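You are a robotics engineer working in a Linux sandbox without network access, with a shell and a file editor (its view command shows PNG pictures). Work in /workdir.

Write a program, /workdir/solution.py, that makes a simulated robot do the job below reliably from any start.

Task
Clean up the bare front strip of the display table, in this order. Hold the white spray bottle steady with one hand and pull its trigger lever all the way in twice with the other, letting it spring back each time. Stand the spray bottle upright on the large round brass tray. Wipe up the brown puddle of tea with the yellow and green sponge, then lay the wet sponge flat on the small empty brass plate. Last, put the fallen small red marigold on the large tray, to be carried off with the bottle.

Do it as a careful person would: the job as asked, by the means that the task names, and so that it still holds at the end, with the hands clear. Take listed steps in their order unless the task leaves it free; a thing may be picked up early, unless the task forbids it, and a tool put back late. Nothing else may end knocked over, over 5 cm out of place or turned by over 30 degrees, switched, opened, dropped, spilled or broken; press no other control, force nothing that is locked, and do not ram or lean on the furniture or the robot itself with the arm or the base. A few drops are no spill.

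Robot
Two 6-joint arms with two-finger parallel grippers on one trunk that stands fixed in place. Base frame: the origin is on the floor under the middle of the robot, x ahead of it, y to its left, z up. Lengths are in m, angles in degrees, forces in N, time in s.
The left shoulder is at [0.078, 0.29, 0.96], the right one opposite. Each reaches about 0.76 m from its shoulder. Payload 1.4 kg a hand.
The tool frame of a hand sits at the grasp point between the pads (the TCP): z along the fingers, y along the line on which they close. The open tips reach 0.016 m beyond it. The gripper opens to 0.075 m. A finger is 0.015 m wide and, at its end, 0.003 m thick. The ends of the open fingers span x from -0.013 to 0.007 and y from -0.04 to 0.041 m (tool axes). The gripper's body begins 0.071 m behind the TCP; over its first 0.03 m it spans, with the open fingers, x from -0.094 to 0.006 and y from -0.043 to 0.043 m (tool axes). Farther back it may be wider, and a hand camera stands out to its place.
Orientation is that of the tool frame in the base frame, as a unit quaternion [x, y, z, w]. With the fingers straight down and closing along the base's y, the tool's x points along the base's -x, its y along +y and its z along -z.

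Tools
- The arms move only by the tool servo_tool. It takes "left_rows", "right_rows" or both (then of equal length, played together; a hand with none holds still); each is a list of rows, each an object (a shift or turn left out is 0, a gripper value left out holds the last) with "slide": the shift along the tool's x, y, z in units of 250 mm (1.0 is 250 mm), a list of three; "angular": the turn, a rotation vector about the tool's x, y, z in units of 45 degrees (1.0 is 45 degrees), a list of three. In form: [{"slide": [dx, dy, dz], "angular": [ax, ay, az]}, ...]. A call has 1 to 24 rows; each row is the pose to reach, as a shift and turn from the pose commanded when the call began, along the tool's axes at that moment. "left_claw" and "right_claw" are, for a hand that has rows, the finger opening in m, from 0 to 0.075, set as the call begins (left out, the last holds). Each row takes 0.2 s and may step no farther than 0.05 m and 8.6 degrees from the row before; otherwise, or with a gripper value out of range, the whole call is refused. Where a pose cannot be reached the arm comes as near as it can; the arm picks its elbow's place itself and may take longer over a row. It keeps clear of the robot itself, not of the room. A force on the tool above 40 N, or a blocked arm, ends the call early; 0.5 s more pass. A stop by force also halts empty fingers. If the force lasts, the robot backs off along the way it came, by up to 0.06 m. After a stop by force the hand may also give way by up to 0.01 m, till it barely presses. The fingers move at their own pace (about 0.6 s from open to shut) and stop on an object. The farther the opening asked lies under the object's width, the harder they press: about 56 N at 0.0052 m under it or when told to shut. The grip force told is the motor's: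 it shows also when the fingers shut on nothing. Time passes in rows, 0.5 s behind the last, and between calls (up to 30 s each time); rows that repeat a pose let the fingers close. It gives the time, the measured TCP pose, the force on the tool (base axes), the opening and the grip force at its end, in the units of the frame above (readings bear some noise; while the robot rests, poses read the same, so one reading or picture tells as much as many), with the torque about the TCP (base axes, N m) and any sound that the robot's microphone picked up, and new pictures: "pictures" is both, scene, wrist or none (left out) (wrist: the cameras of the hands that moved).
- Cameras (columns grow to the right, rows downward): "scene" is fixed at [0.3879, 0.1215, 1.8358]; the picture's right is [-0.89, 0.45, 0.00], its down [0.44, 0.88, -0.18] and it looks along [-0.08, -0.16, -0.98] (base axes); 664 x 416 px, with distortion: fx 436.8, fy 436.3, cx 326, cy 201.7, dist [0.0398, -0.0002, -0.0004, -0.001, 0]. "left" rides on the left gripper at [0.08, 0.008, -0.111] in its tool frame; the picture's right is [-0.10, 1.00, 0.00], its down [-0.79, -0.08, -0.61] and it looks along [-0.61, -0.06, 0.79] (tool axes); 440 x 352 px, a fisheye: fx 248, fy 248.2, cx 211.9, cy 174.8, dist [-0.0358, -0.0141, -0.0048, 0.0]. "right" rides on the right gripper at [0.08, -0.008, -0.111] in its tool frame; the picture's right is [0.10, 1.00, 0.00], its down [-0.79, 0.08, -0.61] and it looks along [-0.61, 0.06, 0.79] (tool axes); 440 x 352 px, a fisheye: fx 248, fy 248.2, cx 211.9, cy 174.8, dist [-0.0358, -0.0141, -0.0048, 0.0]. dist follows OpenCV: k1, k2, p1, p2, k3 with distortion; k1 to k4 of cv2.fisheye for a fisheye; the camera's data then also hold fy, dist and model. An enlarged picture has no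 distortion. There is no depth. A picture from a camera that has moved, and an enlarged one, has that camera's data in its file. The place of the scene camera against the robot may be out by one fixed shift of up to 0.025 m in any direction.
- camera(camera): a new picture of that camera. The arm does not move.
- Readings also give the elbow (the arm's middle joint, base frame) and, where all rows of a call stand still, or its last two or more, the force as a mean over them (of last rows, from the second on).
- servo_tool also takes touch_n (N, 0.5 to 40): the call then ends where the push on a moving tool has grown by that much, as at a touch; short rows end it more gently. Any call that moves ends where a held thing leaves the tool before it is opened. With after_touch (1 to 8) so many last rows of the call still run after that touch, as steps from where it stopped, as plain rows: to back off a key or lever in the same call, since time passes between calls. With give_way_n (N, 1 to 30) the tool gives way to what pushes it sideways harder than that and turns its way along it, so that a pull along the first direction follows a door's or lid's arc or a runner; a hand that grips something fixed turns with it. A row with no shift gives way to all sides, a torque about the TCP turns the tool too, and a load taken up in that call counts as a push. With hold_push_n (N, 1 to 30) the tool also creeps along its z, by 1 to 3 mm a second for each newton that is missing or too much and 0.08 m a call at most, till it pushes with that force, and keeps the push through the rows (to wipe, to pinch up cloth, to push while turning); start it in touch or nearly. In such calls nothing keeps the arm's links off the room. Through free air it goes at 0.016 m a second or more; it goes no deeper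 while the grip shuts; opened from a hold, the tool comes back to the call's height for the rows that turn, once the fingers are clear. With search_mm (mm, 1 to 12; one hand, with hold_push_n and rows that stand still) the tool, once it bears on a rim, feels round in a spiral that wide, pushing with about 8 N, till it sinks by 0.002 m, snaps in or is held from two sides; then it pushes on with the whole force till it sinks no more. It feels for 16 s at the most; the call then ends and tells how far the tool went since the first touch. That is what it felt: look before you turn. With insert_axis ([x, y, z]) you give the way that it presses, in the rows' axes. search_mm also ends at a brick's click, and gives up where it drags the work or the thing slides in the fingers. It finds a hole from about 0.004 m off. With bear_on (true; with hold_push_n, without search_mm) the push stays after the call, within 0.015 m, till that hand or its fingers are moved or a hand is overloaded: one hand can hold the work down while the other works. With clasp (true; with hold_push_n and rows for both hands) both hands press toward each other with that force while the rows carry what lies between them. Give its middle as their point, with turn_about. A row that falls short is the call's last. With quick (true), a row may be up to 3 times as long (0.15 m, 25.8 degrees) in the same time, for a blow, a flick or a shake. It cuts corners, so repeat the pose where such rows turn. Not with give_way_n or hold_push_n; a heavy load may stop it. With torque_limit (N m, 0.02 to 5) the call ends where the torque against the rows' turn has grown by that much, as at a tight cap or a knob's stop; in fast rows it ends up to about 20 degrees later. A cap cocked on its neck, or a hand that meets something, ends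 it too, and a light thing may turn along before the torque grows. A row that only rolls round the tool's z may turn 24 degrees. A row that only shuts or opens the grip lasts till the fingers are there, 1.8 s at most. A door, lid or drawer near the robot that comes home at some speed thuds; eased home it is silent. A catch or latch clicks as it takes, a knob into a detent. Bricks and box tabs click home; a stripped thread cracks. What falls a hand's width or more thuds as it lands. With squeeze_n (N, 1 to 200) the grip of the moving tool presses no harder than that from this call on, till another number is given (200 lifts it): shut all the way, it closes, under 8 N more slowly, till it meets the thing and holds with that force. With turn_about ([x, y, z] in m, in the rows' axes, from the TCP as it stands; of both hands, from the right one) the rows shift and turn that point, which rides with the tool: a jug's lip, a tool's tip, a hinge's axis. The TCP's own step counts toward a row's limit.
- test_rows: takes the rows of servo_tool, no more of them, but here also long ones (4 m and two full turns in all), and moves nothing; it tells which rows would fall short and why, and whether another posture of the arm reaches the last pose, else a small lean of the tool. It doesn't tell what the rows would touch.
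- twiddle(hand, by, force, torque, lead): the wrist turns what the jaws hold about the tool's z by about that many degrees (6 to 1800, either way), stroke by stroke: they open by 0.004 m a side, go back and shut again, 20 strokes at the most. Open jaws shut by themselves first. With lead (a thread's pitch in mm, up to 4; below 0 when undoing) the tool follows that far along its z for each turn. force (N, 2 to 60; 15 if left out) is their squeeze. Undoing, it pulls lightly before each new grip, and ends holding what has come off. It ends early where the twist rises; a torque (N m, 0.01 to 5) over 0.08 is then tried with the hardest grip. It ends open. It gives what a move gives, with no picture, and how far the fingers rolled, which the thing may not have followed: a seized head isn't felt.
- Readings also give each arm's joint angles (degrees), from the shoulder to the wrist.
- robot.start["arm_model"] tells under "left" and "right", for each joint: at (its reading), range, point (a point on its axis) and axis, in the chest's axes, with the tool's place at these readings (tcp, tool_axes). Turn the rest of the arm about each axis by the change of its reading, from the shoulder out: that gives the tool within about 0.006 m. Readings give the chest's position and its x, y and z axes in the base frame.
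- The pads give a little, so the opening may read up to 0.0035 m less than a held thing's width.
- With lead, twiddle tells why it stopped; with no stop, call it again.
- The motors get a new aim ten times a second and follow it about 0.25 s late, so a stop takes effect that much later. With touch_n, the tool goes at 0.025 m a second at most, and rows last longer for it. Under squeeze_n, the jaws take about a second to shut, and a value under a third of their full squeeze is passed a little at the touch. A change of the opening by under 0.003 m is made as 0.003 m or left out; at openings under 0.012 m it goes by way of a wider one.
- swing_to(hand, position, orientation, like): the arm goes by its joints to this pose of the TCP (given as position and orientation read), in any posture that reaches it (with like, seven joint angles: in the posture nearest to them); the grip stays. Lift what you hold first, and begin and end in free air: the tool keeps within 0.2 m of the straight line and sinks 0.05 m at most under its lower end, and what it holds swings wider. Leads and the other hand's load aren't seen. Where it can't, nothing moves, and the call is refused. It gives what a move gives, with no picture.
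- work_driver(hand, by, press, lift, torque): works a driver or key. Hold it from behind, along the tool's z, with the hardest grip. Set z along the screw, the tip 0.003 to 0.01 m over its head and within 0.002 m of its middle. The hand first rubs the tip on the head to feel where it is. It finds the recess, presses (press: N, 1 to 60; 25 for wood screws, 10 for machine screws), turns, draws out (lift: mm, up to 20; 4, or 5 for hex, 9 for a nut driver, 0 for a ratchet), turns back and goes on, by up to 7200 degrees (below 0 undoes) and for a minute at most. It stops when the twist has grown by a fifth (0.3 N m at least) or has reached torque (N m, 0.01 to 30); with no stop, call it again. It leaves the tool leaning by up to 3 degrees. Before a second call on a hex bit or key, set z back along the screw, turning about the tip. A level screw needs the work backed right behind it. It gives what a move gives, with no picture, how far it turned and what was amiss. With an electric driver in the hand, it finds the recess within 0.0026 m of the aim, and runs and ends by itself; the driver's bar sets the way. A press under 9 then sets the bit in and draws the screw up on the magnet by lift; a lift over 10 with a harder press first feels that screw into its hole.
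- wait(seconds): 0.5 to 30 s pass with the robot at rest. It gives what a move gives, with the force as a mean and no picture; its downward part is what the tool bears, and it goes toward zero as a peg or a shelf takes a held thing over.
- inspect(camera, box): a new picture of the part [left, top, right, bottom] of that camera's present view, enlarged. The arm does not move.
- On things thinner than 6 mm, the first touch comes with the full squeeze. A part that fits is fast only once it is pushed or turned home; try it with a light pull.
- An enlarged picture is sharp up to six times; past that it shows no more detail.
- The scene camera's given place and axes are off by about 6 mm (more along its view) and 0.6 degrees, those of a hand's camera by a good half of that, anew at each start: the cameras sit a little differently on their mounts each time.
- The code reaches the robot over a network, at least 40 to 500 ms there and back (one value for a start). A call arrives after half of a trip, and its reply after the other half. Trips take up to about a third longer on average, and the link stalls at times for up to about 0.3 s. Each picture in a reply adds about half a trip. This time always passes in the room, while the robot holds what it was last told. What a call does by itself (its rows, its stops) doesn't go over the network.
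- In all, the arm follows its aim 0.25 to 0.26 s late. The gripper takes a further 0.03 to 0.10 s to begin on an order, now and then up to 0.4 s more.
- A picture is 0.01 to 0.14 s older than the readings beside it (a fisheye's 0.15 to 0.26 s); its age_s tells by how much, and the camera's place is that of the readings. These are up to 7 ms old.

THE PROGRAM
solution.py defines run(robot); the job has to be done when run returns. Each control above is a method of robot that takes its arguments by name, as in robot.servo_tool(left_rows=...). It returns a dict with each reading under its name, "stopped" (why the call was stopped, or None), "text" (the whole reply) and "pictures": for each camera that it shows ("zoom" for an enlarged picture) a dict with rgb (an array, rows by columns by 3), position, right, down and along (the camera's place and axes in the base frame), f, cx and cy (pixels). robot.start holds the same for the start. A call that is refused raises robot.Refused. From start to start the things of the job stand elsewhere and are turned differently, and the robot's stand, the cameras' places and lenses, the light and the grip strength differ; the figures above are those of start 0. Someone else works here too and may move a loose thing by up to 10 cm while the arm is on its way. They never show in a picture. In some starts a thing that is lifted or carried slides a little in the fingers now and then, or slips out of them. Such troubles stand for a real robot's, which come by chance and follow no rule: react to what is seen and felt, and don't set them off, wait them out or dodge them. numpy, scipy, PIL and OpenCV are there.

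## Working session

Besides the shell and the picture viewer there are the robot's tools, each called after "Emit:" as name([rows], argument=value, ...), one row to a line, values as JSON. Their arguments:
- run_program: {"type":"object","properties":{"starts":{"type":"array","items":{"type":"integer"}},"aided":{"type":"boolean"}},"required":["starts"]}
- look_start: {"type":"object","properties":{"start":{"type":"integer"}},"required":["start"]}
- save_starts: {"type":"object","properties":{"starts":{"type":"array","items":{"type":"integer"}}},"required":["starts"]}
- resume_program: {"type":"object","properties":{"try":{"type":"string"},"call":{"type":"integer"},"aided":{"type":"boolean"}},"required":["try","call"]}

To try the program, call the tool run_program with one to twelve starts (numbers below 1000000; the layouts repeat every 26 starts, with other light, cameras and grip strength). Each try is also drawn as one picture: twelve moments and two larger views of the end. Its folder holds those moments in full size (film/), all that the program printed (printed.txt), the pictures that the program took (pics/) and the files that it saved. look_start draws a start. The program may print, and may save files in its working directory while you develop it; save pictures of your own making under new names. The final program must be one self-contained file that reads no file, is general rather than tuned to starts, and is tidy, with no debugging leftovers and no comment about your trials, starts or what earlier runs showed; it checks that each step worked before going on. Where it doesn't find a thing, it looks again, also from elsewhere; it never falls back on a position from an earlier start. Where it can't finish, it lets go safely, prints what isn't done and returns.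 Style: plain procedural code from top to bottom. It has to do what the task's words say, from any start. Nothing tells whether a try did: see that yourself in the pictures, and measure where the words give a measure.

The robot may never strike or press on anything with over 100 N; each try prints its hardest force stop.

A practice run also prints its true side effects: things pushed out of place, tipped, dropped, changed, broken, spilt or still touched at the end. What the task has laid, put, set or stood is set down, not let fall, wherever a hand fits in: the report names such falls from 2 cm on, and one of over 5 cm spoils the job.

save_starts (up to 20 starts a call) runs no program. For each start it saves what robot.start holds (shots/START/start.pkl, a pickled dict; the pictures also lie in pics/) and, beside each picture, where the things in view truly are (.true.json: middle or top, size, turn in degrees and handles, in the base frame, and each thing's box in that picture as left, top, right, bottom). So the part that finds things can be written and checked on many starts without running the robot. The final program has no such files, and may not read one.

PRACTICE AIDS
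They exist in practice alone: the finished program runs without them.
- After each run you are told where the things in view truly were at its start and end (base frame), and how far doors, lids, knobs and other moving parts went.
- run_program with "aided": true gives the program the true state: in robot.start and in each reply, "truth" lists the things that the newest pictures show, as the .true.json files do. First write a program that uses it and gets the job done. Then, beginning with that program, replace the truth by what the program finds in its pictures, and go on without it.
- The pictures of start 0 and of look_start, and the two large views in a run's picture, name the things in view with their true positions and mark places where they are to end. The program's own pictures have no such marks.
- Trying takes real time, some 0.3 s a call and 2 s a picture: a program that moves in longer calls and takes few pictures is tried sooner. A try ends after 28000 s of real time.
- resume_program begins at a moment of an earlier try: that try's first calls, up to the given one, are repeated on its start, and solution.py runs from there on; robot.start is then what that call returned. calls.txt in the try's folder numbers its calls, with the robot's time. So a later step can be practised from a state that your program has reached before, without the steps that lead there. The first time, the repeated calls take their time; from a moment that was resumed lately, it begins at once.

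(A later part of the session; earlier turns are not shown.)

```bash
cd /workdir && cat dev/p3_task.py; cat dev/p4_dev.py; cat dev/build.sh
```

```text
def look(robot, camera, around=None, half=0.08):
    """A new picture; with `around`, enlarged to `half` metres on each side of that point."""
    view = robot.camera(camera=camera)["pictures"][camera]
    if camera in SIDE and mount[camera] is None and gap(camera) > 0.07:
        mount[camera] = mount_error(view, *tool(camera), gap(camera))
    if around is not None:
        middle, size = project(view, around), half * scale_at(view, around)
        limit = np.array(view["rgb"].shape[1::-1])
        box = np.r_[np.clip(middle - size, 0, limit - 40), np.clip(middle + size, 40, limit)]
        view = robot.inspect(camera=camera, box=[int(edge) for edge in box])["pictures"]["zoom"]
    if camera in SIDE:
        error = np.zeros(3) if mount[camera] is None else mount[camera]
        view = dict(view, position=view["position"] + tool(camera)[1] @ error, hand=(*tool(camera), gap(camera)))
    return dict(view, camera=camera, rgb=np.uint8(np.minimum(view["rgb"] * balance[camera], 255)))


def search(robot, find, near=None):
    """What `find` makes of the first view in which it succeeds: from above, from above again, then from each hand."""
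    for camera, around in (("scene", None), ("scene", near), ("left", None), ("right", None)):
        if camera in SIDE:
            fold_to(robot, camera, -25 * SIDE[camera])
        found = find(look(robot, camera, around, 0.2))
        note("search", find.__name__, camera, found)
        if camera in SIDE:
            park(robot, camera)
        if found:
            return dict(found, camera=camera)
    return None


def find_bottle(robot, view):
    """The standing bottle, confirmed in an enlarged picture."""
    tried = []
    for guess, _ in bottle_from_above(view):
        if len(tried) < 3 and all(apart(guess, other) > 0.08 for other in tried):
            tried.append(guess)
            close = look(robot, view["camera"], guess - 0.03 * UP, 0.16)
            for place, yaw in bottle_from_above(close)[:3]:
                found = fit_bottle(close, place, yaw, [0.01, 0.01, view_slack(close), 15, *[view_lean(close)] * 2, 0.01])
                note("candidate", found)
                if found and found["match"][0] > 0.58 and found["match"][1] > 0.7:
                    return found
    return None


def search_bottle(robot):
    return search(robot, lambda view: find_bottle(robot, view))


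def apart(first, second):
    return np.linalg.norm((first - second)[:2])


def for_hand(hand, thing):
    """Where this hand's readings put a thing: the fixed camera and each arm are a little off."""
    return thing["place"] + shift[hand] * (thing["camera"] == "scene")


def learn_shift(hand, seen, place):
    """Take the hand's offset from a thing seen both ways, if it is one that the mounts and joints can explain."""
    if seen["camera"] == "scene" and apart(place, seen["place"]) < 0.07:
        shift[hand] = (place - seen["place"]) * [1, 1, 0]
    note("shift", hand, shift[hand])


def let_go(robot, hand, away, opening=0.075):
    """Open the fingers and draw the hand back."""
    grip(robot, hand, opening)
    move(robot, hand, tool(hand)[0] + away)


def bottle_near(robot, hand, place, yaw):
    found = bottle_from_hand(look(robot, hand, place + 0.012 * UP), place, yaw)
    note("bottle_near", hand, found)
    return found if found and found["match"][0] > 0.5 and found["match"][1] > 0.2 else None


def roll_to(bottle, azimuth):
    """The roll that sets a hand square to the bottle as its own camera sees it."""
    return np.clip(bottle["lean"] @ heading(azimuth), -6, 6)


def head_point(place, yaw):
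    return place + 0.008 * heading(yaw) + 0.039 * UP


def head_leeway(hand, place, azimuth, pitch):
    if abs(wrap(azimuth - outward(hand, place))) > 85:
        return -90
    return min(leeway(hand, head_point(place, azimuth) - back * heading(azimuth), attitude(azimuth, pitch))
               for back in (0.0, 0.11))


def liftable(place, pitch):
    return head_leeway("left", place + 0.04 * UP, outward("left", place), pitch) > 7


def plan_head_grip(bottle):
    """The hand, azimuth and pitch for taking the bottle by its head: the left hand if it can."""
    pitches = {"left": [pitch for pitch in (25, 15) if liftable(bottle["place"], pitch)], "right": (25, 15)}
    options = [(abs(skew) + 15 * (hand == "right") + 0.8 * (25 - pitch), hand, wrap(bottle["yaw"] + facing + skew), pitch)
               for hand in SIDE for facing in (0, 180) for skew in range(-24, 25, 6) for pitch in pitches[hand]]
    return next((option[1:] for option in sorted(options)
                 if head_leeway(option[1], bottle["place"], *option[2:]) > 6), None)


def take_bottle(robot, hand, seen, azimuth, pitch):
    """Home in on the bottle's head and grip it by its flat sides."""
    place, yaw = for_hand(hand, seen), seen["yaw"]
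    reach(robot, hand, head_point(place, yaw) - 0.13 * heading(azimuth), attitude(azimuth, pitch), 0.0, claw=0.075)
    if seen["camera"] == "scene":
        again = find_bottle(robot, look(robot, "scene"))
        if again and (apart(again["place"], seen["place"]) > 0.012 or abs(wrap(again["yaw"] - yaw)) > 12):
            return None
    for slack, agreed in ((0.08, 0), (0.035, 0.015), (0.03, 0.015), (0.02, 0.02)):
        near = bottle_near(robot, hand, place, yaw)
        if near is None or apart(near["place"], place) > slack:
            return None
        back = 0.085 * (apart(near["place"], place) > agreed)
        place, axes = near["place"], attitude(azimuth, pitch, roll_to(near, azimuth))
        if not settle(robot, hand, head_point(place, near["yaw"]) - back * heading(azimuth), axes):
            let_go(robot, hand, -0.06 * heading(azimuth))
            return None
        if not back:
            break
    grip(robot, hand, 0.0, 6, squeeze_n=200)
    if not 0.017 < gap(hand) < 0.03:
        let_go(robot, hand, -0.1 * heading(azimuth))
        return None
    facing = 180 * (abs(wrap(yaw - azimuth)) > 90)
    place = tool(hand)[0] - head_point(0, azimuth + facing)
    learn_shift(hand, seen, place)
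    note("peek")
    return dict(hand=hand, place=place, azimuth=azimuth, share=0, facing=facing, pitch=pitch,
                roll=roll_to(near, azimuth), swerve=azimuth - outward(hand, place))


def hold_pose(bottle, place, azimuth):
    """The pose of the hand on the upright bottle with its collar at `place` and the fingers pointing to `azimuth`.

    The roll measured at the grip counts for less the farther the wrist has turned since."""
    turned = azimuth - outward(bottle["hand"], place) - bottle["swerve"]
    roll = bottle["roll"] * max(0, np.cos(np.radians(turned)))
    return head_point(place, azimuth + bottle["facing"]), attitude(azimuth, bottle["pitch"], roll)


def lead_bottle(robot, bottle, *legs):
    """Lead the held bottle along legs of (collar place, azimuth, share of its weight borne, rows), easing each one.

    True if it got there and is still held."""
    hand, state, waypoints = bottle["hand"], np.r_[bottle["place"], bottle["azimuth"], bottle["share"]], []
    for place, azimuth, share, rows in legs:
        start, end = state, np.r_[place, azimuth, share]
        for part in np.arange(1, rows + 1) / rows:
            state = start + (end - start) * (part - np.sin(2 * np.pi * part) / 12)
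            waypoints.append(braced(hand, *hold_pose(bottle, state[:3], state[3]), state[4] * BOTTLE_WEIGHT))
    bottle.update(place=state[:3], azimuth=state[3], share=state[4])
    arrived = command(robot, hand, waypoints, 0.049, 8.4)
    note("peek")
    return arrived and gap(hand) > 0.015


def spin_bottle(robot, bottle, place, azimuth):
    """Turn the held bottle where it stands, or slide it to a place nearby, with part of its weight taken off."""
    rows = 2 + int(abs(azimuth - bottle["azimuth"]) / 5 + apart(place, bottle["place"]) / 0.008)
    return lead_bottle(robot, bottle, (bottle["place"], bottle["azimuth"], 0.4, 3), (place, azimuth, 0.4, rows),
                       (place, azimuth, 0, 3))


def release_bottle(robot, bottle, height):
    """Bring the hand square over the bottle's foot, the collar at `height`, and only then let go."""
    hand = bottle["hand"]
    for _ in range(3):
        place, axes = tool(hand)
        azimuth = azimuth_of(axes[:, 1]) - 90
        lean = axes @ hold_pose(bottle, place, azimuth)[1].T
        foot = place - lean @ head_point(COLLAR * UP, azimuth + bottle["facing"])
        note("release", turn_of(lean), foot)
        if gap(hand) < 0.015 or (np.linalg.norm(turn_of(lean)) < 3 and foot[2] + COLLAR < height + 0.012):
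            break
        command(robot, hand, [hold_pose(bottle, np.r_[foot[:2], height - 0.003], azimuth)], 0.01, 2)
        note("peek")
    let_go(robot, hand, -0.11 * heading(azimuth))


def turn_for_left(robot, bottle):
    """With the right hand, turn the bottle, and draw it nearer if need be, so that the left hand can take it."""
    toward = -heading(outward("left", bottle["place"]))
    place = next(bottle["place"] + way * toward for way in np.arange(0, 0.3, 0.02)
                 if liftable(bottle["place"] + (way - 0.01) * toward, 15) or way > 0.15)
    azimuth = max(range(-60, 11, 5), key=lambda option: min(head_leeway("left", place, option, 15),
                                                            head_leeway("right", place, option, bottle["pitch"])))
    spin_bottle(robot, bottle, place, azimuth)
    release_bottle(robot, bottle, place[2])


def lever_point(place, yaw, azimuth):
    """Between the neck and the lever, low enough for the fingers to pass under the head."""
    return place + 0.016 * heading(yaw) - 0.024 * UP - 0.007 * heading(azimuth)


def lever_is_back(robot, near):
    found = fit_bottle(look(robot, "right", near["place"] + 0.012 * UP), near["place"], near["yaw"],
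                       [0.008, 0.008, 0.008, 3, 3, 3, 20], 10.0)
    note("lever", found and found["pulled"], found and found["match"])
    return found is not None and found["pulled"] < 8


def pull_trigger(robot, bottle):
    """With the right hand, pinch the lever against the neck of the held bottle and let it spring back, till twice done."""
    place = bottle["place"] - shift["left"] + shift["right"]
    yaw, azimuth = bottle["azimuth"] + bottle["facing"], bottle["azimuth"] + 90
    start = lever_point(place, yaw, azimuth) - 0.11 * heading(azimuth)
    pitch = next((pitch for pitch in (0, 5, 10, 15) if leeway("right", start, attitude(azimuth, pitch)) > 3), 20)
    reach(robot, "right", start, attitude(azimuth, pitch), 0.0, claw=0.075)
    for back in (0.06, 0.035, 0.0):
        near = bottle_near(robot, "right", place, yaw)
        if near is None:
            break
        place, square = near["place"], azimuth + np.clip(wrap(near["yaw"] - yaw), -6, 6)
        axes = turn(5 * np.cross(heading(yaw), UP)) @ attitude(square, pitch, roll_to(near, square))
        if not settle(robot, "right", lever_point(place, near["yaw"], square) - back * heading(square), axes, 0.0015):
            break
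    else:
        shift["right"] = (place - bottle["place"] + shift["left"]) * [1, 1, 0]
        while room["pulls"] < 2 and gap("left") > 0.015:
            grip(robot, "right", 0.0, 8, squeeze_n=200)
            pulled = now["heard"] == "click" or 0.04 < gap("right") < 0.055
            grip(robot, "right", 0.075, 6)
            room["pulls"] += pulled
            if not (pulled and lever_is_back(robot, near)):
                break
    let_go(robot, "right", -0.1 * heading(azimuth))
    park(robot, "right")


def carry_to_tray(robot, bottle):
    """Lift the held bottle over the tray, see that the tray is still there, and stand the bottle off its middle."""
    height, place = bottle["place"][2], bottle["place"]
    tray = find_tray(look(robot, "scene"))
    tray = dict(tray, camera="scene") if tray else room["tray"]
    legs = [(place + 0.04 * UP, bottle["azimuth"], 1.05, 7)]
    for _ in range(3):
        azimuth = outward("left", tray["place"]) - 30
        goal = np.r_[for_hand("left", tray)[:2], height + DISH_FLOOR] + 0.009 * heading(azimuth + 90)
        rows = min(17, 5 + int(apart(goal, bottle["place"]) / 0.02))
        note("goal", goal, azimuth)
        if not lead_bottle(robot, bottle, *legs, (goal + 0.035 * UP, azimuth, 1, rows)):
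            return height
        legs, again = [], find_tray(look(robot, "scene"))
        note("tray again", again)
        if again is None or apart(again["place"], tray["place"]) < 0.015:
            break
        tray = dict(again, camera="scene")
    lead_bottle(robot, bottle, (goal - 0.01 * UP, azimuth, 1, 12), (goal - 0.003 * UP, azimuth, 0, 8))
    return goal[2]


def stands_on(tray, bottle):
    foot = ring(0.053, 0.029, 0, 2.6) @ turn(UP * bottle["yaw"]).T + bottle["place"]
    note("foot reach", max(apart(point, tray["place"]) for point in foot))
    return max(apart(point, tray["place"]) for point in foot) < TRAY[0] - 0.016


def do_bottle(robot):
    """Pull the trigger twice and stand the bottle on the tray."""
    note("watch", "spray bottle")
    for attempts_left in range(7, -1, -1):
        seen, room["tray"] = search_bottle(robot), search(robot, find_tray)
        if seen is None or room["tray"] is None:
            return False
        if room["pulls"] >= 2 and stands_on(room["tray"], seen):
            room["bottle"] = seen
            return True
        plan = plan_head_grip(seen)
        note("plan", plan)
        if plan is None or not attempts_left:
            return False
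        hand = plan[0]
        bottle = take_bottle(robot, hand, seen, *plan[1:])
        if bottle and hand == "right":
            turn_for_left(robot, bottle)
        elif bottle:
            height = bottle["place"][2]
            if spin_bottle(robot, bottle, bottle["place"], outward(hand, bottle["place"])):
                for _ in range(2):
                    if room["pulls"] < 2:
                        pull_trigger(robot, bottle)
                if room["pulls"] >= 2:
                    height = carry_to_tray(robot, bottle)
            release_bottle(robot, bottle, height)
        park(robot, hand)


def take_from_table(robot, hand, seen, find, plan, above, wide, shut, squeeze):
    """Home in on a thing, close from `wide` to `shut` with the TCP `above` its origin, and lift it a little.

    `plan` gives the azimuth and pitch for a thing, or None. Gives the TCP's height at the grip and the pitch."""
    thing = dict(seen, place=for_hand(hand, seen))
    grasp = plan(thing)
    if grasp is None:
        return None
    hover = thing["place"] + (above + 0.065) * UP - 0.03 * heading(grasp[0])
    reach(robot, hand, hover, attitude(*grasp), 0.08, claw=wide)
    for clearances, slack in (([0.04], 0.025 if seen["camera"] == "scene" else 0.07), ([0.028, 0.015, 0.0], 0.02)):
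        expected, thing = thing["place"], find(dict(look(robot, hand), near=thing["place"]))
        note("near", thing)
        grasp = thing and plan(thing)
        if grasp is None:
            return None
< truncated lines 313-403 >
...), (centre + 0.04 * UP, commanded)], 0.012)
    return holding(robot, "right")


def tea_left(robot, solids):
    """What is still wet where the puddle was."""
    puddle = room["puddle"]
    tea, places = tea_map(without(look(robot, "scene", puddle["place"], 0.13), *solids), 0.045)
    span = np.linalg.norm(puddle["points"] - puddle["place"], axis=1).max() + 0.025
    return places[tea & (np.linalg.norm(places - puddle["place"], axis=-1) < span)]


def wipe_dry(robot, others, solids, pitch, height, aside):
    """Wipe, hold the sponge `aside` to see what is left, and wipe that, till no more than drops remain."""
    tea = room["puddle"]["points"]
    for drops in (12, 40, 80, 140, 200, 200):
        middle, radius, azimuth = plan_wipe(tea, others, pitch)
        note("wipe", middle, radius, azimuth)
        middle = for_hand("right", dict(room["puddle"], place=middle))
        if not (wipe(robot, middle, radius, attitude(azimuth, pitch), height) and carry(robot, "right", *aside, 0.008)):
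            return False
        tea = tea_left(robot, solids)
        note("tea left", len(tea))
        if len(tea) < drops:
            return True
    return False


def centre_on_plate(robot, place, axes):
    """Bring the held sponge over the middle of the plate as the hand's own camera sees it."""
    held = sponge_pad(-0.034, 0.016) * [1.15, 1.2, 1] @ turn(UP * azimuth_of(axes[:, 2])).T
    for _ in range(2):
        near = find_plate(dict(without(look(robot, "right"), held + tool("right")[0]), near=place))
        note("plate near", near)
        if near is None or not carry(robot, "right", np.r_[near["place"][:2], place[2] - 0.007], axes, 0.003):
            break


def do_sponge(robot):
    """Wipe up the tea and lay the sponge on the plate."""
    note("watch", "sponge")
    for attempts_left in range(8, -1, -1):
        sponge, plate = search(robot, find_sponge), search(robot, find_plate)
        if sponge is None or plate is None:
            return False
        if room["dry"] and apart(sponge["place"], plate["place"]) < 0.011 + 0.002 * room["laid"]:
            return True
        marigold = search(robot, find_marigold)
        others = [(room["tray"]["place"], TRAY[0]), (plate["place"], PLATE[0])]
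        others += [(marigold["place"], 0.016)] if marigold else []
        solids = [pillar(place, radius + 0.008, 0.03) for place, radius in others]
        solids += [pillar(room["bottle"]["place"], 0.065, 0.28), pillar(plate["place"], 0.06, 0.08)]
        room["puddle"] = room["puddle"] or search(
            robot, lambda view: find_puddle(without(view, pillar(sponge["place"], 0.06, 0.034), *solids)))
        if room["puddle"] is None or not attempts_left:
            return False
        places = [for_hand("right", thing) for thing in (room["puddle"], plate)]
        taken = take_from_table(robot, "right", sponge, find_sponge, lambda found: plan_sponge_grip(found, places),
                                above=-0.009, wide=0.075, shut=SPONGE[1] - 0.01, squeeze=200)
        if taken:
            height, pitch = taken
            over_plate = np.r_[for_hand("right", plate)[:2], height + 0.035], attitude(outward("right", plate["place"]), pitch)
            room["dry"] = room["dry"] or wipe_dry(robot, others, solids, pitch, height, over_plate)
            if holding(robot, "right") and carry(robot, "right", *over_plate, 0.008):
                centre_on_plate(robot, *over_plate)
            set_down(robot, "right", height + DISH_FLOOR)
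            room["laid"] += 1
        park(robot, "right")


def overhang(pitch):
    """How far a slanted hand stands out ahead of its TCP."""
    return max(0.012, 0.094 * np.sin(np.radians(pitch)) - 0.071 * np.cos(np.radians(pitch)))


def clear_of(bottle, place, azimuth, pitch):
    """The room between the standing bottle and a slanted hand with its TCP at `place`, as seen from above."""
    spine = (bottle["place"] - place + np.outer([-0.024, 0, 0.024], heading(bottle["yaw"]))) @ turn(UP * azimuth)
    return np.linalg.norm(np.maximum([spine[:, 0] - overhang(pitch), np.abs(spine[:, 1]) - 0.047], 0), axis=0).min() - 0.03


def plan_marigold_grip(place, tray, bottle):
    """The azimuth and pitch that keep the left hand off the bottle and the display, and its fingers off the tray's rim."""
    options = []
    for azimuth in outward("left", place) + np.arange(-60, 121, 10):
        fingers = [place + side * (MARIGOLD_GAP / 2 + 0.004) * heading(azimuth + 90) for side in (-1, 1)]
        off_rim = min(abs(apart(finger, tray) - TRAY[0]) for finger in fingers)
        for pitch in (50, 45, 40):
            off_cloth = room["cloth"] - place[0] - np.abs(heading(azimuth)) @ [overhang(pitch), 0.045, 0]
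            options.append((min(clear_of(bottle, place, azimuth, pitch), 0.04) + 2 * min(off_rim, 0.025) + min(off_cloth, -0.01)
                            + 0.001 * pitch - 0.0002 * abs(azimuth - outward("left", place)), azimuth, pitch))
    return next((option[1:] for option in sorted(options, reverse=True)
                 if leeway("left", place + 0.05 * UP, attitude(*option[1:])) > 4), None)


def route_is_free(stops, bottle, pitch):
    """Whether the left hand reaches all (place, azimuth) stops and passes the bottle on the way between them."""
    needed = min(0.025, clear_of(bottle, *stops[0], pitch), clear_of(bottle, *stops[-1], pitch)) - 0.003
    return (all(clear_of(bottle, start + (end - start) * part, first + (last - first) * part, pitch) > needed
                for (start, first), (end, last) in zip(stops, stops[1:]) for part in np.linspace(0.05, 1, 20))
            and all(leeway("left", np.r_[place[:2], TABLE + 0.05], attitude(azimuth, pitch)) > 4
                    for place, azimuth in stops[1:]))


def plan_marigold_route(tray, bottle, pitch):
    """Stops that lead the left hand, round the bottle's front if need be, to a roomy spot on the tray."""
    options = [(np.interp(clear_of(bottle, tray + radius * heading(side), azimuth, pitch), [-1, 0.012, 0.035], [-3, 0.036, 0.06])
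                - 0.4 * radius - 0.0001 * abs(wrap(side + 110)) - 0.00002 * abs(azimuth), radius, side, azimuth)
               for radius in (0.06, 0.068, 0.076) for side in range(-180, 180, 10) for azimuth in range(-60, 81, 10)]
    place, axes = tool("left")
    for _, radius, side, azimuth in sorted(options, reverse=True)[:400]:
        spot = tray + radius * heading(side)
        detour = [bottle["place"] + 0.125 * heading(bearing) for bearing in (-110, -150, 170, 130)]
        for count in range(5):
            stops = [(stop, azimuth) for stop in (*detour[:count], spot - 0.06 * heading(azimuth), spot)]
            if route_is_free([(place, azimuth_of(axes[:, 2])), *stops], bottle, pitch):
                return stops
    return None


def carry_marigold(robot, tray, bottle, height, pitch):
    """Bring the held marigold over a free spot on the tray, checking the tray's place on the way."""
    stops = plan_marigold_route(tray, bottle, pitch)
    note("route", stops, stops and clear_of(bottle, *stops[-1], pitch))
    if stops is None:
        return
    (spot, azimuth), height = stops[-1], height + 0.033
    axes = attitude(azimuth, pitch)
    if all(carry(robot, "left", np.r_[place[:2], height], axes, 0.008) for place, _ in stops[:-1]):
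        body = drum(0.055, 0.012, 0.15) @ np.diag([1.15, 0.8, 1]) @ turn(UP * bottle["yaw"]).T
        view = without(look(robot, "left"), drum(0.022, -0.025, 0.012) + tool("left")[0],
                       body + np.r_[bottle["place"][:2], TABLE])
        near = find_tray(dict(view, near=tray))
        note("tray near", near, tray)
        carry(robot, "left", np.r_[(spot + (near["place"] - tray if near else 0))[:2], height], axes)


def do_marigold(robot):
    """Put the marigold on the tray, beside the bottle."""
    note("watch", "red marigold")
    for attempts_left in range(7, -1, -1):
        tray, bottle = search(robot, find_tray), search_bottle(robot)
        marigold = search(robot, find_marigold, tray and tray["place"])
        if marigold is None or tray is None or bottle is None:
            return False
        if apart(marigold["place"], tray["place"]) < TRAY[0] - 0.014:
            return True
        if not attempts_left:
            return False

        def scenery():
            return for_hand("left", tray), dict(bottle, place=for_hand("left", bottle))
        taken = take_from_table(robot, "left", marigold, find_marigold,
                                lambda found: plan_marigold_grip(found["place"], *scenery()),
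                                above=0.008, wide=MARIGOLD_GAP, shut=0.0, squeeze=6)
        if taken:
            carry_marigold(robot, *scenery(), *taken)
            set_down(robot, "left", taken[0] + DISH_FLOOR, MARIGOLD_GAP)
        park(robot, "left")


def get_ready(robot):
    """Clear the view, find the strip and learn each camera's colours."""
    for hand in SIDE:
        park(robot, hand)
    cloth = search(robot, find_cloth)
    if cloth:
        room["cloth"] = cloth["place"][0]
        views = dict(robot.start["pictures"], scene=look(robot, "scene"))
        balance.update({camera: colour_gains(view) for camera, view in views.items()})
    return cloth is not None


def stand_down(robot):
    """Lower whatever a hand still holds till it touches, let go and draw the arms in."""
    for hand in ("right", "left"):
        aim[hand] = tool(hand)
        if holding(robot, hand) and (hand == "left" or tool(hand)[0][2] < TABLE + 0.1):
            move(robot, hand, tool(hand)[0] - 0.04 * UP, step=0.005, touch_n=10)
        let_go(robot, hand, -0.1 * tool(hand)[1][:, 2])
        park(robot, hand)


def run(robot):
    now.update(robot.start)
    room.update(pulls=0, puddle=None, dry=False, laid=0)
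    balance.update(dict.fromkeys(robot.start["pictures"], np.ones(3)))
    for hand in SIDE:
        aim[hand], shift[hand] = tool(hand), np.zeros(3)
        mount[hand] = mount_error(robot.start["pictures"][hand], *tool(hand), gap(hand))
    done = set()
    try:
        if get_ready(robot):
            for step in [do_bottle, do_sponge, do_marigold] * 2:
                done.discard(step)
                if not step(robot):
                    break
                done.add(step)
    except (robot.Refused, ValueError, cv2.error) as error:
        print("Stopped early:", error)
        stand_down(robot)
    left_over = [text for text, finished in (
        ("pulling the trigger twice", room["pulls"] >= 2), ("standing the bottle on the tray", do_bottle in done),
        ("wiping up the tea", room["dry"]), ("laying the sponge on the plate", do_sponge in done),
        ("putting the marigold on the tray", do_marigold in done)) if not finished]
    print("Not done: " + "; ".join(left_over) if left_over else "The whole job is done.")


import pickle
np.set_printoptions(precision=4, suppress=True, linewidth=220)
DATA = []
ROBOT = []
WATCH = ["spray bottle"]
LOG = open("log.txt", "w")


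def brief(value):
    if isinstance(value, dict):
        return "{" + " ".join(f"{k}={len(v) if k == 'points' else brief(np.round(v[:2], 1) if k == 'lean' else v)}" for k, v in value.items() if k not in ("hold", "pulled", "axes")) + "}"
    if isinstance(value, (float, np.floating)):
        return f"{value:.4g}"
    if isinstance(value, (tuple, list)):
        return "(" + " ".join(brief(v) for v in value) + ")"
    return str(value)


def note(*what):
    if what[0] == "watch":
        WATCH[:] = what[1:]
        return
    if what[0] == "peek":
        ROBOT[0].camera(camera=what[1] if len(what) > 1 else "scene")
        return
    print("   #", *[brief(w) for w in what], file=LOG, flush=True)


class Logged:
    def __init__(self, robot):
        self.robot, self.start, self.Refused, self.count = robot, robot.start, robot.Refused, 0

    def __getattr__(self, name):
        def call(**options):
            import inspect
            reply = getattr(self.robot, name)(**options)
            self.count += 1
            who = [f.function for f in inspect.stack()[1:5] if f.function not in ("command", "move", "sweep", "call")][:2]
            text = f"{self.count} {'<'.join(who)}"
            for hand in SIDE:
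                if hand + "_rows" in options:
                    rows = options[hand + "_rows"]
                    want = tool(hand)[0] + tool(hand)[1] @ np.array(rows[-1]["slide"]) * 0.25
                    cmd = aim[hand][0] + aim[hand][1] @ np.array(rows[-1]["slide"]) * 0.25
                    axes = Rotation.from_quat(reply[hand + "_orientation"]).as_matrix()
                    text += (f" {hand[0]} n{len(rows)} at {np.array(reply[hand + '_position'])} err {np.round((reply[hand + '_position'] - want) * 1000, 1)}"
                             f" sag {np.round((reply[hand + '_position'] - cmd) * 1000).astype(int)} az {azimuth_of(axes[:, 1]) - 90:.1f} p {-np.degrees(np.arcsin(axes[2, 2])):.1f} r {np.degrees(np.arcsin(axes[2, 1])):.1f}"
                             f" F {reply[hand + '_contact_force']} gap {reply[hand + '_finger_gap']} {reply[hand + '_grip_force']}")
            if reply.get("stopped"):
                text += " STOP " + str(reply["stopped"])
            extra = [l for l in reply["text"].splitlines() if not l.startswith(("stops so", "left_", "right_", "chest", "time_s", "stopped", "left j", "right j")) and name == "servo_tool"]
            text += " | ".join([""] + extra)[:300]
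            if reply.get("pictures"):
                DATA.append(dict(tag=f"{self.count} {name} {options.get('camera')} {who[-1]}", pictures=reply["pictures"], truth=reply.get("truth"),
                                 now={k: v for k, v in now.items() if k not in ("pictures", "truth", "text", "arm_model")}, room=dict(room, **mount), balance=dict(balance)))
                text += f" {name} {options.get('camera')}"
                if name == "camera":
                    for t in reply.get("truth") or []:
                        if t["name"] in WATCH:
                            text += f" T:{t['name'][:5]} {t['centre']} y{t.get('yaw')} t{t.get('tilt')} z{t.get('foot_top_z', [0])[0]}"
                        if t["name"] == "spray bottle trigger" and "spray bottle" in WATCH:
                            text += f" trig {t['now']}"
            if name != "inspect":
                print(text, file=LOG, flush=True)
            return reply
        return call


plain_run = run


def run(robot):
    try:
        ROBOT.append(Logged(robot))
        plain_run(ROBOT[0])
    finally:
        pickle.dump(DATA, open("data.pkl", "wb"))
        pickle.dump(now["arm_model"], open("arm.pkl", "wb"))
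#!/bin/bash
# dev build (with logging); "final" strips note(...) lines and the logging wrapper
cd /workdir
if [ "$1" = final ]; then cat dev/p1_motion.py dev/p2_vision.py dev/p3_task.py | grep -v '^ *note(' > solution.py
else cat dev/p1_motion.py dev/p2_vision.py dev/p3_task.py dev/p4_dev.py > solution.py; fi
python3 -m py_compile solution.py && wc -l solution.py
```

```bash
cd /workdir && sed -n 305,410p dev/p3_task.py
```

```text
    hover = thing["place"] + (above + 0.065) * UP - 0.03 * heading(grasp[0])
    reach(robot, hand, hover, attitude(*grasp), 0.08, claw=wide)
    for clearances, slack in (([0.04], 0.025 if seen["camera"] == "scene" else 0.07), ([0.028, 0.015, 0.0], 0.02)):
        expected, thing = thing["place"], find(dict(look(robot, hand), near=thing["place"]))
        note("near", thing)
        grasp = thing and plan(thing)
        if grasp is None:
            return None
        if apart(thing["place"], expected) > slack:
            park(robot, hand)
            again = find(look(robot, "scene"))
            if again and apart(again["place"], seen["place"]) < 0.008:
                learn_shift(hand, seen, thing["place"])
            return None
        place, axes = thing["place"] + above * UP, attitude(*grasp)
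        if not all(settle(robot, hand, place + clearance * UP, axes, 0.0025, 3, 0.01) for clearance in clearances):
            let_go(robot, hand, 0.08 * UP, wide)
            return None
    learn_shift(hand, seen, thing["place"])
    note("peek", hand)
    grip(robot, hand, shut, 10, squeeze_n=squeeze)
    height = tool(hand)[0][2]
    settle(robot, hand, np.r_[place[:2], height + 0.03], axes, 0.006)
    if not holding(robot, hand):
        let_go(robot, hand, 0.05 * UP, wide)
        return None
    note("peek", hand)
    return height, grasp[1]


def holding(robot, hand):
    if now[hand + "_grip_force"] < 1.5:
        grip(robot, hand, None, 2)
    return gap(hand) > 0.008 and now[hand + "_grip_force"] >= 1.5


def carry(robot, hand, place, axes, within=0.004):
    return settle(robot, hand, place, axes, within, step=0.02) and holding(robot, hand)


def set_down(robot, hand, height, opening=0.075):
    """Lower what the hand holds till it rests, let go and draw back."""
    place, axes = tool(hand)
    if holding(robot, hand):
        settle(robot, hand, np.r_[place[:2], height + 0.006], axes, 0.003, 2, 0.008)
        move(robot, hand, np.r_[place[:2], height - 0.003], step=0.005)
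    note("peek")
    let_go(robot, hand, 0.06 * UP - 0.03 * axes[:, 2], opening)


def plan_sponge_grip(sponge, places):
    """Across the sponge, as steeply as lets the right hand reach all the places."""
    facing = outward("right", sponge["place"])
    azimuth = facing + wrap(sponge["yaw"] - facing, 180)
    for pitch in (70, 60, 50, 43):
        poses = [(sponge["place"], azimuth)] + [(place + 0.04 * heading(outward("right", place)), outward("right", place))
                                                for place in places]
        if all(leeway("right", np.r_[place[:2], TABLE + 0.07], attitude(way, pitch)) > 6 for place, way in poses):
            return azimuth, pitch
    return None


def plan_wipe(tea, others, pitch):
    """The middle, radius and hand azimuth of a circling wipe that covers the tea and spares the (place, radius) `others`."""
    middle, tea = (tea.min(0) + tea.max(0)) / 2, tea[::1 + len(tea) // 600]
    points = np.vstack([tea] + [place for place, _ in others])[:, :2]
    offsets = np.stack(np.meshgrid(*[np.arange(-0.04, 0.041, 0.005)] * 2), -1).reshape(-1, 2)
    options = []
    for swerve in range(-45, 61, 15):
        azimuth = outward("right", middle) + swerve
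        room_left = leeway("right", middle + 0.04 * heading(azimuth - swerve) + 0.06 * UP, attitude(azimuth, pitch))
        local = (points - (middle[:2] + offsets)[:, None]) @ turn(UP * azimuth)[:2, :2]
        outside = np.linalg.norm(np.maximum(np.abs(local) - np.array(SPONGE[:2]) / 2 + 0.007, 0), axis=-1) - 0.007
        for radius in (0.02, 0.025, 0.03):
            cover = radius - outside[:, :len(tea)].max(1)
            clear = (outside[:, len(tea):] - [size for _, size in others]).min(1, initial=1) - radius
            score = (2 * np.minimum(cover, 0.015) + np.minimum(clear, 0.012) - 0.03 * np.linalg.norm(offsets, axis=1)
                     - 0.1 * radius - 1e-5 * abs(swerve) + 0.002 * min(room_left - 6, 0))
            options.append((score.max(), *(middle[:2] + offsets[score.argmax()]), radius, azimuth))
    _, x, y, radius, azimuth = max(options)
    return np.array([x, y, TABLE]), radius, azimuth


def wipe(robot, middle, radius, axes, height):
    """Press the sponge down lightly and circle it twice, the command led out by as much as the sponge trails it."""
    start = np.r_[middle[:2], height]
    if not carry(robot, "right", start + 0.025 * UP, axes):
        return False
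    centre, commanded = aim["right"][0] + start - tool("right")[0], aim["right"][1]
    command(robot, "right", [(centre - 0.012 * UP, commanded)], 0.008)
    centre[2], trail = min(centre[2], aim["right"][0][2] + tool("right")[0][2] - height + 0.012) - 0.012, 0.015
    for _ in range(2):
        lap = [(centre + np.hypot(radius, trail) * heading(angle), commanded) for angle in range(0, 451, 20)]
        if not command(robot, "right", lap, 0.015):
            return False
        trail = np.clip(apart(tool("right")[0] - start, aim["right"][0] - centre), 0.005, 0.03)
        note("trail", trail, apart(tool("right")[0], start))
        note("peek")
    command(robot, "right", [(centre, commanded), (centre + 0.04 * UP, commanded)], 0.012)
    return holding(robot, "right")


def tea_left(robot, solids):
    """What is still wet where the puddle was."""
    puddle = room["puddle"]
    tea, places = tea_map(without(look(robot, "scene", puddle["place"], 0.13), *solids), 0.045)
```

```bash
cd /workdir && cat dev/sp.sh dev/lg.sh dev/pics.py; ls runs/024_start131; cat runs/024_start131/printed.txt | tail -20; W=200 dev/lg.sh 024_start131 | tail -75
```

```text
#!/bin/bash
# log from the first "foot reach" on, compact
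W=200 dev/lg.sh $1 "candidate\|bottle_near${2:+\\|$2}" | awk '/foot reach/{f=1} f' | sed 's/ p [-0-9.]* r [-0-9.]*//; s/yNone tNone z0//; s/lean=\[[^]]*\]//; s/yaw=[-0-9.]*e-[0-9]*//; s/take_from_table/tft/; s/ camera / /; s/place=//; s/  */ /g' | cut -c1-150
#!/bin/bash
# compact log: dev/lg.sh rundir [grep -v pattern]
grep -v "settle<\|fold_to<\|look<search\|look<bottle_near\|look<find_bottle${2:+\\|$2}" /workdir/runs/$1*/log.txt | sed 's/ err \[[^]]*\]//; s/  */ /g' | cut -c1-${W:-170}
# usage: pics.py COLS H run:regex[:max] ...
exec(open('/workdir/dev/h.py').read())
items=[]
for a in sys.argv[3:]:
    r,pat,*m=a.split(':')
    L=[d for d in load(r) if re.search(pat,d['tag'])][:int(m[0]) if m else 99]
    items+=[(r[9:]+' '+d['tag'],asview(d)['rgb']) for d in L]
sheet(items,int(sys.argv[1]),int(sys.argv[2]))
arm.pkl
calls.txt
data.pkl
film
film.png
log.txt
pics
printed.txt
solution.py
Not done: putting the marigold on the tray
58 let_go<release_bottle l n6 at [0.3608 0.4049 1.014 ] sag [3 0 2] az -17.6 p 24.7 r 1.5 F [3.1, 1.4, 0.6] gap 0.0745 0.1
 # candidate {place=[0.4645 0.3666 0.969 ] yaw=342.2 lean=[-0. -0.] match=(0.7443 0.869)}
 # search <lambda> scene {place=[0.4645 0.3666 0.969 ] yaw=342.2 lean=[-0. -0.] match=(0.7443 0.869)}
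 # search find_tray scene {place=[0.4407 0.3797 0.77 ] yaw=-8.673e-06 lean=[-0. 0.] match=0.923}
 # foot reach 0.08006
 # search find_sponge scene {place=[ 0.3757 -0.0504 0.782 ] yaw=160.4 lean=[ 0. -0.] match=0.9379}
 # search find_plate scene {place=[ 0.4739 -0.2194 0.766 ] yaw=-3.496e-07 lean=[-0. 0.] match=0.9358}
 # search find_marigold scene {place=[0.5094 0.0818 0.762 ] yaw=6.809e-06 lean=[-0. -0.] match=0.8409}
 # search <lambda> scene {place=[0.3945 0.0605 0.75 ] points=5188}
70 look<take_from_table camera right T:spong [0.38, -0.042, 0.766] yNone tNone z0
 # near {place=[ 0.3735 -0.0286 0.7921] yaw=158.5 lean=[3.7 0.5] match=0.9799}
73 look<take_from_table camera right T:spong [0.38, -0.042, 0.766] yNone tNone z0
 # near {place=[ 0.3735 -0.0279 0.7917] yaw=158.4 lean=[3.5 0.4] match=0.9828}
 # shift right [-0.0022 0.0225 0. ]
78 note<take_from_table camera right T:spong [0.38, -0.042, 0.766] yNone tNone z0
79 grip<take_from_table r n10 at [ 0.3745 -0.0265 0.7836] sag [-1 4 5] az -21.5 p 69.8 r 0.2 F [-0.5, 0.5, 1.3] gap 0.0507 4.6
82 note<take_from_table camera right T:spong [0.38, -0.04, 0.794] yNone tNone z0
 # wipe [0.3945 0.0655 0.75 ] 0.025 77.14
85 wipe<wipe_dry r n5 at [0.3929 0.091 0.7853] sag [ 1 7 21] az 77.3 p 69.0 r 0.0 F [1.5, 2.8, 5.0] gap 0.0507 5.0
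86 wipe<wipe_dry r n24 at [0.4038 0.1034 0.7804] sag [ 6 -9 17] az 76.2 p 71.9 r -0.3 F [8.6, 4.7, 6.4] gap 0.0507 5.2
 # trail 0.01478 0.01924
87 note<wipe camera scene T:spong [0.412, 0.087, 0.765] yNone tNone z0
88 wipe<wipe_dry r n24 at [0.4067 0.1004 0.7811] sag [ 0 -9 17] az 76.5 p 71.7 r 0.5 F [-5.1, -8.6, 5.4] gap 0.0507 5.3
89 wipe<wipe_dry r n1 at [0.4052 0.1029 0.7805] sag [ 8 -10 17] az 76.0 p 71.5 r -0.7 F [6.5, 2.7, 5.8] gap 0.0507 4.4
 # trail 0.0158 0.01973
90 note<wipe camera scene T:spong [0.414, 0.087, 0.765] yNone tNone z0
91 wipe<wipe_dry r n7 at [0.3883 0.0832 0.7918] sag [ -4 -1 -12] az 77.2 p 71.5 r 0.6 F [0.7, 0.2, -3.1] gap 0.0507 4.9
94 look<tea_left camera scene T:spong [0.475, -0.199, 0.808] yNone tNone z0
 # tea left 88
 # wipe [0.363 0.0855 0.75 ] 0.02 51.83
98 wipe<wipe_dry r n5 at [0.3622 0.1113 0.7851] sag [-2 6 16] az 52.0 p 69.9 r 0.0 F [-2.1, -0.9, 4.9] gap 0.0507 5.5
99 wipe<wipe_dry r n24 at [0.3742 0.1236 0.7825] sag [ 6 -6 14] az 51.7 p 70.8 r -1.5 F [0.2, -5.6, 5.4] gap 0.0507 5.2
 # trail 0.01279 0.02059
100 note<wipe camera scene T:spong [0.385, 0.107, 0.766] yNone tNone z0
101 wipe<wipe_dry r n24 at [0.3767 0.1189 0.7823] sag [ 0 -7 14] az 52.1 p 71.4 r -0.5 F [-5.9, -10.7, 4.5] gap 0.0507 5.6
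102 wipe<wipe_dry r n1 at [0.3746 0.1221 0.7827] sag [ 6 -7 14] az 51.6 p 71.0 r -1.5 F [5.3, 3.4, 4.5] gap 0.0507 5.3
 # trail 0.01341 0.01975
103 note<wipe camera scene T:spong [0.386, 0.105, 0.766] yNone tNone z0
104 wipe<wipe_dry r n6 at [0.3604 0.1032 0.7959] sag [ -4 -2 -13] az 52.2 p 71.8 r -0.5 F [-0.5, -0.9, -3.4] gap 0.0507 4.7
106 look<tea_left camera scene T:spong [0.471, -0.194, 0.807] yNone tNone z0
 # tea left 0
109 look<centre_on_plate camera right T:spong [0.475, -0.198, 0.809] yNone tNone z0
 # plate near {place=[ 0.4788 -0.2072 0.7669] yaw=2.331e-06 lean=[ 0.5 -2.1] match=0.9685}
112 look<centre_on_plate camera right T:spong [0.482, -0.211, 0.798] yNone tNone z0
 # plate near {place=[ 0.4781 -0.2075 0.7672] yaw=6.076e-07 lean=[ 1. -1.2] match=0.9438}
115 set_down<do_sponge r n3 at [ 0.4812 -0.2076 0.7856] sag [2 5 5] az 10.9 p 69.6 r -0.1 F [0.2, 0.4, 1.9] gap 0.0507 4.5
116 note<set_down camera scene T:spong [0.483, -0.211, 0.772] yNone tNone z0
117 grip<let_go r n5 at [ 0.4811 -0.2072 0.7851] sag [2 5 5] az 11.2 p 69.5 r 0.1 F [-0.3, 0.2, 2.1] gap 0.0748 0.2
118 let_go<set_down r n5 at [ 0.4644 -0.2122 0.8632] sag [-5 2 -5] az 11.4 p 70.9 r -0.1 F [2.7, 1.6, -2.6] gap 0.0748 0.1
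 # search find_sponge scene {place=[ 0.4798 -0.2207 0.782 ] yaw=12.31 lean=[0. 0.] match=0.9296}
 # search find_plate scene {place=[ 0.4731 -0.2196 0.766 ] yaw=-4.354e-08 lean=[ 0. -0.] match=0.9116}
 # search find_tray scene {place=[0.4407 0.3797 0.77 ] yaw=-4.743e-06 lean=[-0. 0.] match=0.9207}
 # candidate {place=[0.4645 0.3666 0.969 ] yaw=342.1 lean=[-0. -0.] match=(0.7443 0.869)}
 # search <lambda> scene {place=[0.4645 0.3666 0.969 ] yaw=342.1 lean=[-0. -0.] match=(0.7443 0.869)}
 # search find_marigold scene {place=[0.5094 0.0817 0.762 ] yaw=8.408e-06 lean=[-0. -0.] match=0.8423}
129 look<take_from_table camera left T:red m [0.513, 0.09, 0.762] y-176.0 t0 z0.75
 # near {place=[0.5207 0.0797 0.7654] yaw=-1.719e-06 lean=[0. 0.] match=0.9186}
132 look<take_from_table camera left T:red m [0.513, 0.09, 0.762] y-176.0 t0 z0.75
 # near {place=[0.5193 0.0833 0.7667] yaw=-5.84e-06 lean=[0. 0.] match=0.9049}
 # shift left [0.0099 0.0016 0. ]
137 note<take_from_table camera left T:red m [0.513, 0.09, 0.762] y-176.0 t0 z0.75
138 grip<take_from_table l n10 at [0.5192 0.0834 0.7734] sag [5 1 6] az -25.5 p 49.7 r 0.1 F [-0.4, 0.9, 1.9] gap 0.0235 5.7
141 note<take_from_table camera left T:red m [0.511, 0.091, 0.789] y-177.0 t1 z0.777
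 # route (([0.3147 0.3813 0.77 ] 0) ([0.3747 0.3813 0.77 ] 0)) 0.02055
148 set_down<do_marigold l n7 at [0.3541 0.3652 0.7875] sag [ 38 -14 34] az -0.8 p 46.3 r -0.4 F [0.4, -0.9, 5.3] gap 0.0235 5.2
149 note<set_down camera scene T:red m [0.348, 0.361, 0.779] y-155.0 t16 z0.762
150 grip<let_go l n5 at [0.3554 0.3643 0.7882] sag [ 39 -15 35] az -0.9 p 45.9 r -0.5 F [0.1, -0.2, -1.7] gap 0.0554 0.1
151 let_go<set_down l n5 at [0.3168 0.3677 0.8571] sag [ 20 -12 21] az -0.3 p 49.1 r -0.0 F [3.7, 0.9, -3.2] gap 0.0554 0.0
 # search find_tray scene {place=[0.4406 0.3798 0.77 ] yaw=-1.298e-05 lean=[-0. 0.] match=0.9225}
 # candidate {place=[0.4643 0.3666 0.969 ] yaw=342.1 lean=[-0. -0.] match=(0.7482 0.87)}
 # search <lambda> scene {place=[0.4643 0.3666 0.969 ] yaw=342.1 lean=[-0. -0.] match=(0.7482 0.87)}
 # search find_marigold scene None
 # search find_marigold scene None
 # search find_marigold left None
 # search find_marigold right None
```

```bash
cd /workdir && sed -n '/^141 /,$p' runs/024_start131/log.txt | cut -c1-220; tail -c 1500 runs/024_start131/calls.txt; ls runs/024_start131/pics | tail
```

```text
141 note<take_from_table camera left T:red m [0.511, 0.091, 0.789] y-177.0 t1 z0.777
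   # route (([0.3147 0.3813 0.77  ] 0) ([0.3747 0.3813 0.77  ] 0)) 0.02055
142 settle<carry l n19 at [0.3246 0.3761 0.8175] err [11.  -4.3  3.1] sag [ 7 -2  1] az -0.2 p 48.6 r 0.2 F [3.4, -0.8, -3.0] gap 0.0235 5.7 | left hand out of reach, approached as far as the arm can: row 19 (row 19: the
143 settle<carry l n1 at [0.3246 0.3761 0.8175] err [10.  -5.3 11.1] sag [17 -7 12] az -0.2 p 48.6 r 0.2 F [3.8, -0.2, -2.7] gap 0.0235 5.6 | left hand out of reach, approached as far as the arm can: row 1 (row 1: the ar
144 settle<carry l n1 at [0.3245 0.3761 0.8175] err [ 9.6 -5.4 11.3] sag [ 27 -12  24] az -0.2 p 48.6 r 0.2 F [2.9, 0.5, -2.4] gap 0.0235 5.0 | left hand out of reach, approached as far as the arm can: row 1 (row 1: the 
145 settle<carry l n2 at [0.3371 0.3669 0.831 ] err [-4.3 -0.6 -2.9] sag [ 21 -13  21] az -0.4 p 49.0 r -0.2 F [-0.3, 1.5, -2.4] gap 0.0235 5.2
146 settle<set_down l n6 at [0.3443 0.3687 0.7912] err [5.3 1.6 7.3] sag [ 29 -12  29] az -0.4 p 48.1 r 0.3 F [-1.2, 0.4, 3.8] gap 0.0235 5.5
147 settle<set_down l n2 at [0.3554 0.3603 0.803 ] err [-6.8 -0.3 -8.3] sag [ 21 -12  21] az -0.4 p 49.1 r -0.1 F [0.1, 1.8, -2.1] gap 0.0235 5.4
148 set_down<do_marigold l n7 at [0.3541 0.3652 0.7875] err [15.8 -2.1 13.2] sag [ 38 -14  34] az -0.8 p 46.3 r -0.4 F [0.4, -0.9, 5.3] gap 0.0235 5.2
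149 note<set_down camera scene T:red m [0.348, 0.361, 0.779] y-155.0 t16 z0.762
150 grip<let_go l n5 at [0.3554 0.3643 0.7882] err [ 1.3 -0.9  0.7] sag [ 39 -15  35] az -0.9 p 45.9 r -0.5 F [0.1, -0.2, -1.7] gap 0.0554 0.1
151 let_go<set_down l n5 at [0.3168 0.3677 0.8571] err [-11.3   2.7 -11.5] sag [ 20 -12  21] az -0.3 p 49.1 r -0.0 F [3.7, 0.9, -3.2] gap 0.0554 0.0
152 fold_to<park l n12 at [0.1512 0.4892 1.0692] err [ 2.5 -1.1 -0.8] sag [ 2 -1 -1] az 64.6 p 59.9 r -0.4 F [0.0, -2.7, -6.0] gap 0.0554 0.2
153 look<search camera scene T:red m [0.39, 0.365, 0.766] y-15.0 t180 z0.754
   # search find_tray scene {place=[0.4406 0.3798 0.77  ] yaw=-1.298e-05 lean=[-0.  0.] match=0.9225}
154 look<search camera scene T:red m [0.39, 0.365, 0.766] y-15.0 t180 z0.754
155 look<find_bottle camera scene T:red m [0.39, 0.365, 0.766] y-15.0 t180 z0.754
   # candidate {place=[0.4643 0.3666 0.969 ] yaw=342.1 lean=[-0. -0.] match=(0.7482 0.87)}
   # search <lambda> scene {place=[0.4643 0.3666 0.969 ] yaw=342.1 lean=[-0. -0.] match=(0.7482 0.87)}
157 look<search camera scene T:red m [0.39, 0.365, 0.766] y-15.0 t180 z0.754
   # search find_marigold scene None
158 look<search camera scene T:red m [0.39, 0.365, 0.766] y-15.0 t180 z0.754
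   # search find_marigold scene None
160 fold_to<search l n13 at [0.25   0.2113 1.0722] err [-0.3  0.   2.2] sag [0 0 2] az -24.3 p 59.7 r -0.1 F [1.7, 0.8, 0.9] gap 0.0554 0.1
161 look<search camera left T:red m [0.39, 0.365, 0.766] y-15.0 t180 z0.754
   # search find_marigold left None
162 fold_to<park l n13 at [0.1516 0.4956 1.0705] err [2.9 5.3 0.5] sag [3 5 1] az 64.1 p 59.7 r 0.2 F [1.3, 1.9, 1.9] gap 0.0554 0.1
163 fold_to<search r n13 at [ 0.2501 -0.2105  1.0691] err [-0.2  0.8 -0.9] sag [ 0  1 -1] az 24.6 p 60.1 r 0.6 F [-1.5, -1.0, -4.6] gap 0.0748 0.1
164 look<search camera right T:red m [0.39, 0.365, 0.766] y-15.0 t180 z0.754
   # search find_marigold right None
165 fold_to<park r n13 at [ 0.1523 -0.4946  1.0724] err [ 3.6 -4.3  2.4] sag [ 4 -4  2] az -64.5 p 59.2 r -0.2 F [0.0, 0.4, -0.7] gap 0.0748 0.1
t
96 131.1 s servo_tool
97 131.9 s servo_tool
98 133.5 s servo_tool
99 139.0 s servo_tool
100 139.1 s camera
101 144.5 s servo_tool
102 145.3 s servo_tool
103 145.4 s camera
104 147.3 s servo_tool
105 151.2 s servo_tool
106 151.3 s camera
107 151.5 s inspect
108 152.4 s servo_tool
109 152.5 s camera
110 153.5 s servo_tool
111 154.3 s servo_tool
112 154.4 s camera
113 155.3 s servo_tool
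114 156.5 s servo_tool
115 157.7 s servo_tool
116 157.8 s camera
117 159.6 s servo_tool
118 161.2 s servo_tool
119 165.7 s servo_tool
120 165.7 s camera
121 166.1 s camera
122 166.3 s camera
123 166.5 s camera
124 167.3 s camera
125 167.4 s inspect
126 168.6 s camera
127 174.2 s servo_tool
128 175.0 s servo_tool
129 175.1 s camera
130 176.6 s servo_tool
131 177.4 s servo_tool
132 177.5 s camera
133 178.6 s servo_tool
134 179.4 s servo_tool
135 180.4 s servo_tool
136 181.4 s servo_tool
137 181.5 s camera
138 185.9 s servo_tool
139 187.1 s servo_tool
140 188.1 s servo_tool
141 188.2 s camera
142 192.7 s servo_tool
143 193.5 s servo_tool
144 194.3 s servo_tool
145 195.3 s servo_tool
146 197.1 s servo_tool
147 198.1 s servo_tool
148 200.1 s servo_tool
149 200.2 s camera
150 202.4 s servo_tool
151 204.1 s servo_tool
152 207.2 s servo_tool
153 207.3 s camera
154 207.6 s camera
155 208.5 s camera
156 208.6 s inspect
157 209.9 s camera
158 210.1 s camera
159 210.2 s inspect
160 213.6 s servo_tool
161 213.6 s camera
162 217.0 s servo_tool
163 220.4 s servo_tool
164 220.5 s camera
165 224.0 s servo_tool
178_scene.json
178_scene.png
179_scene.json
179_scene.png
180_zoom.json
180_zoom.png
182_left.json
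182_left.png
185_right.json
185_right.png
```

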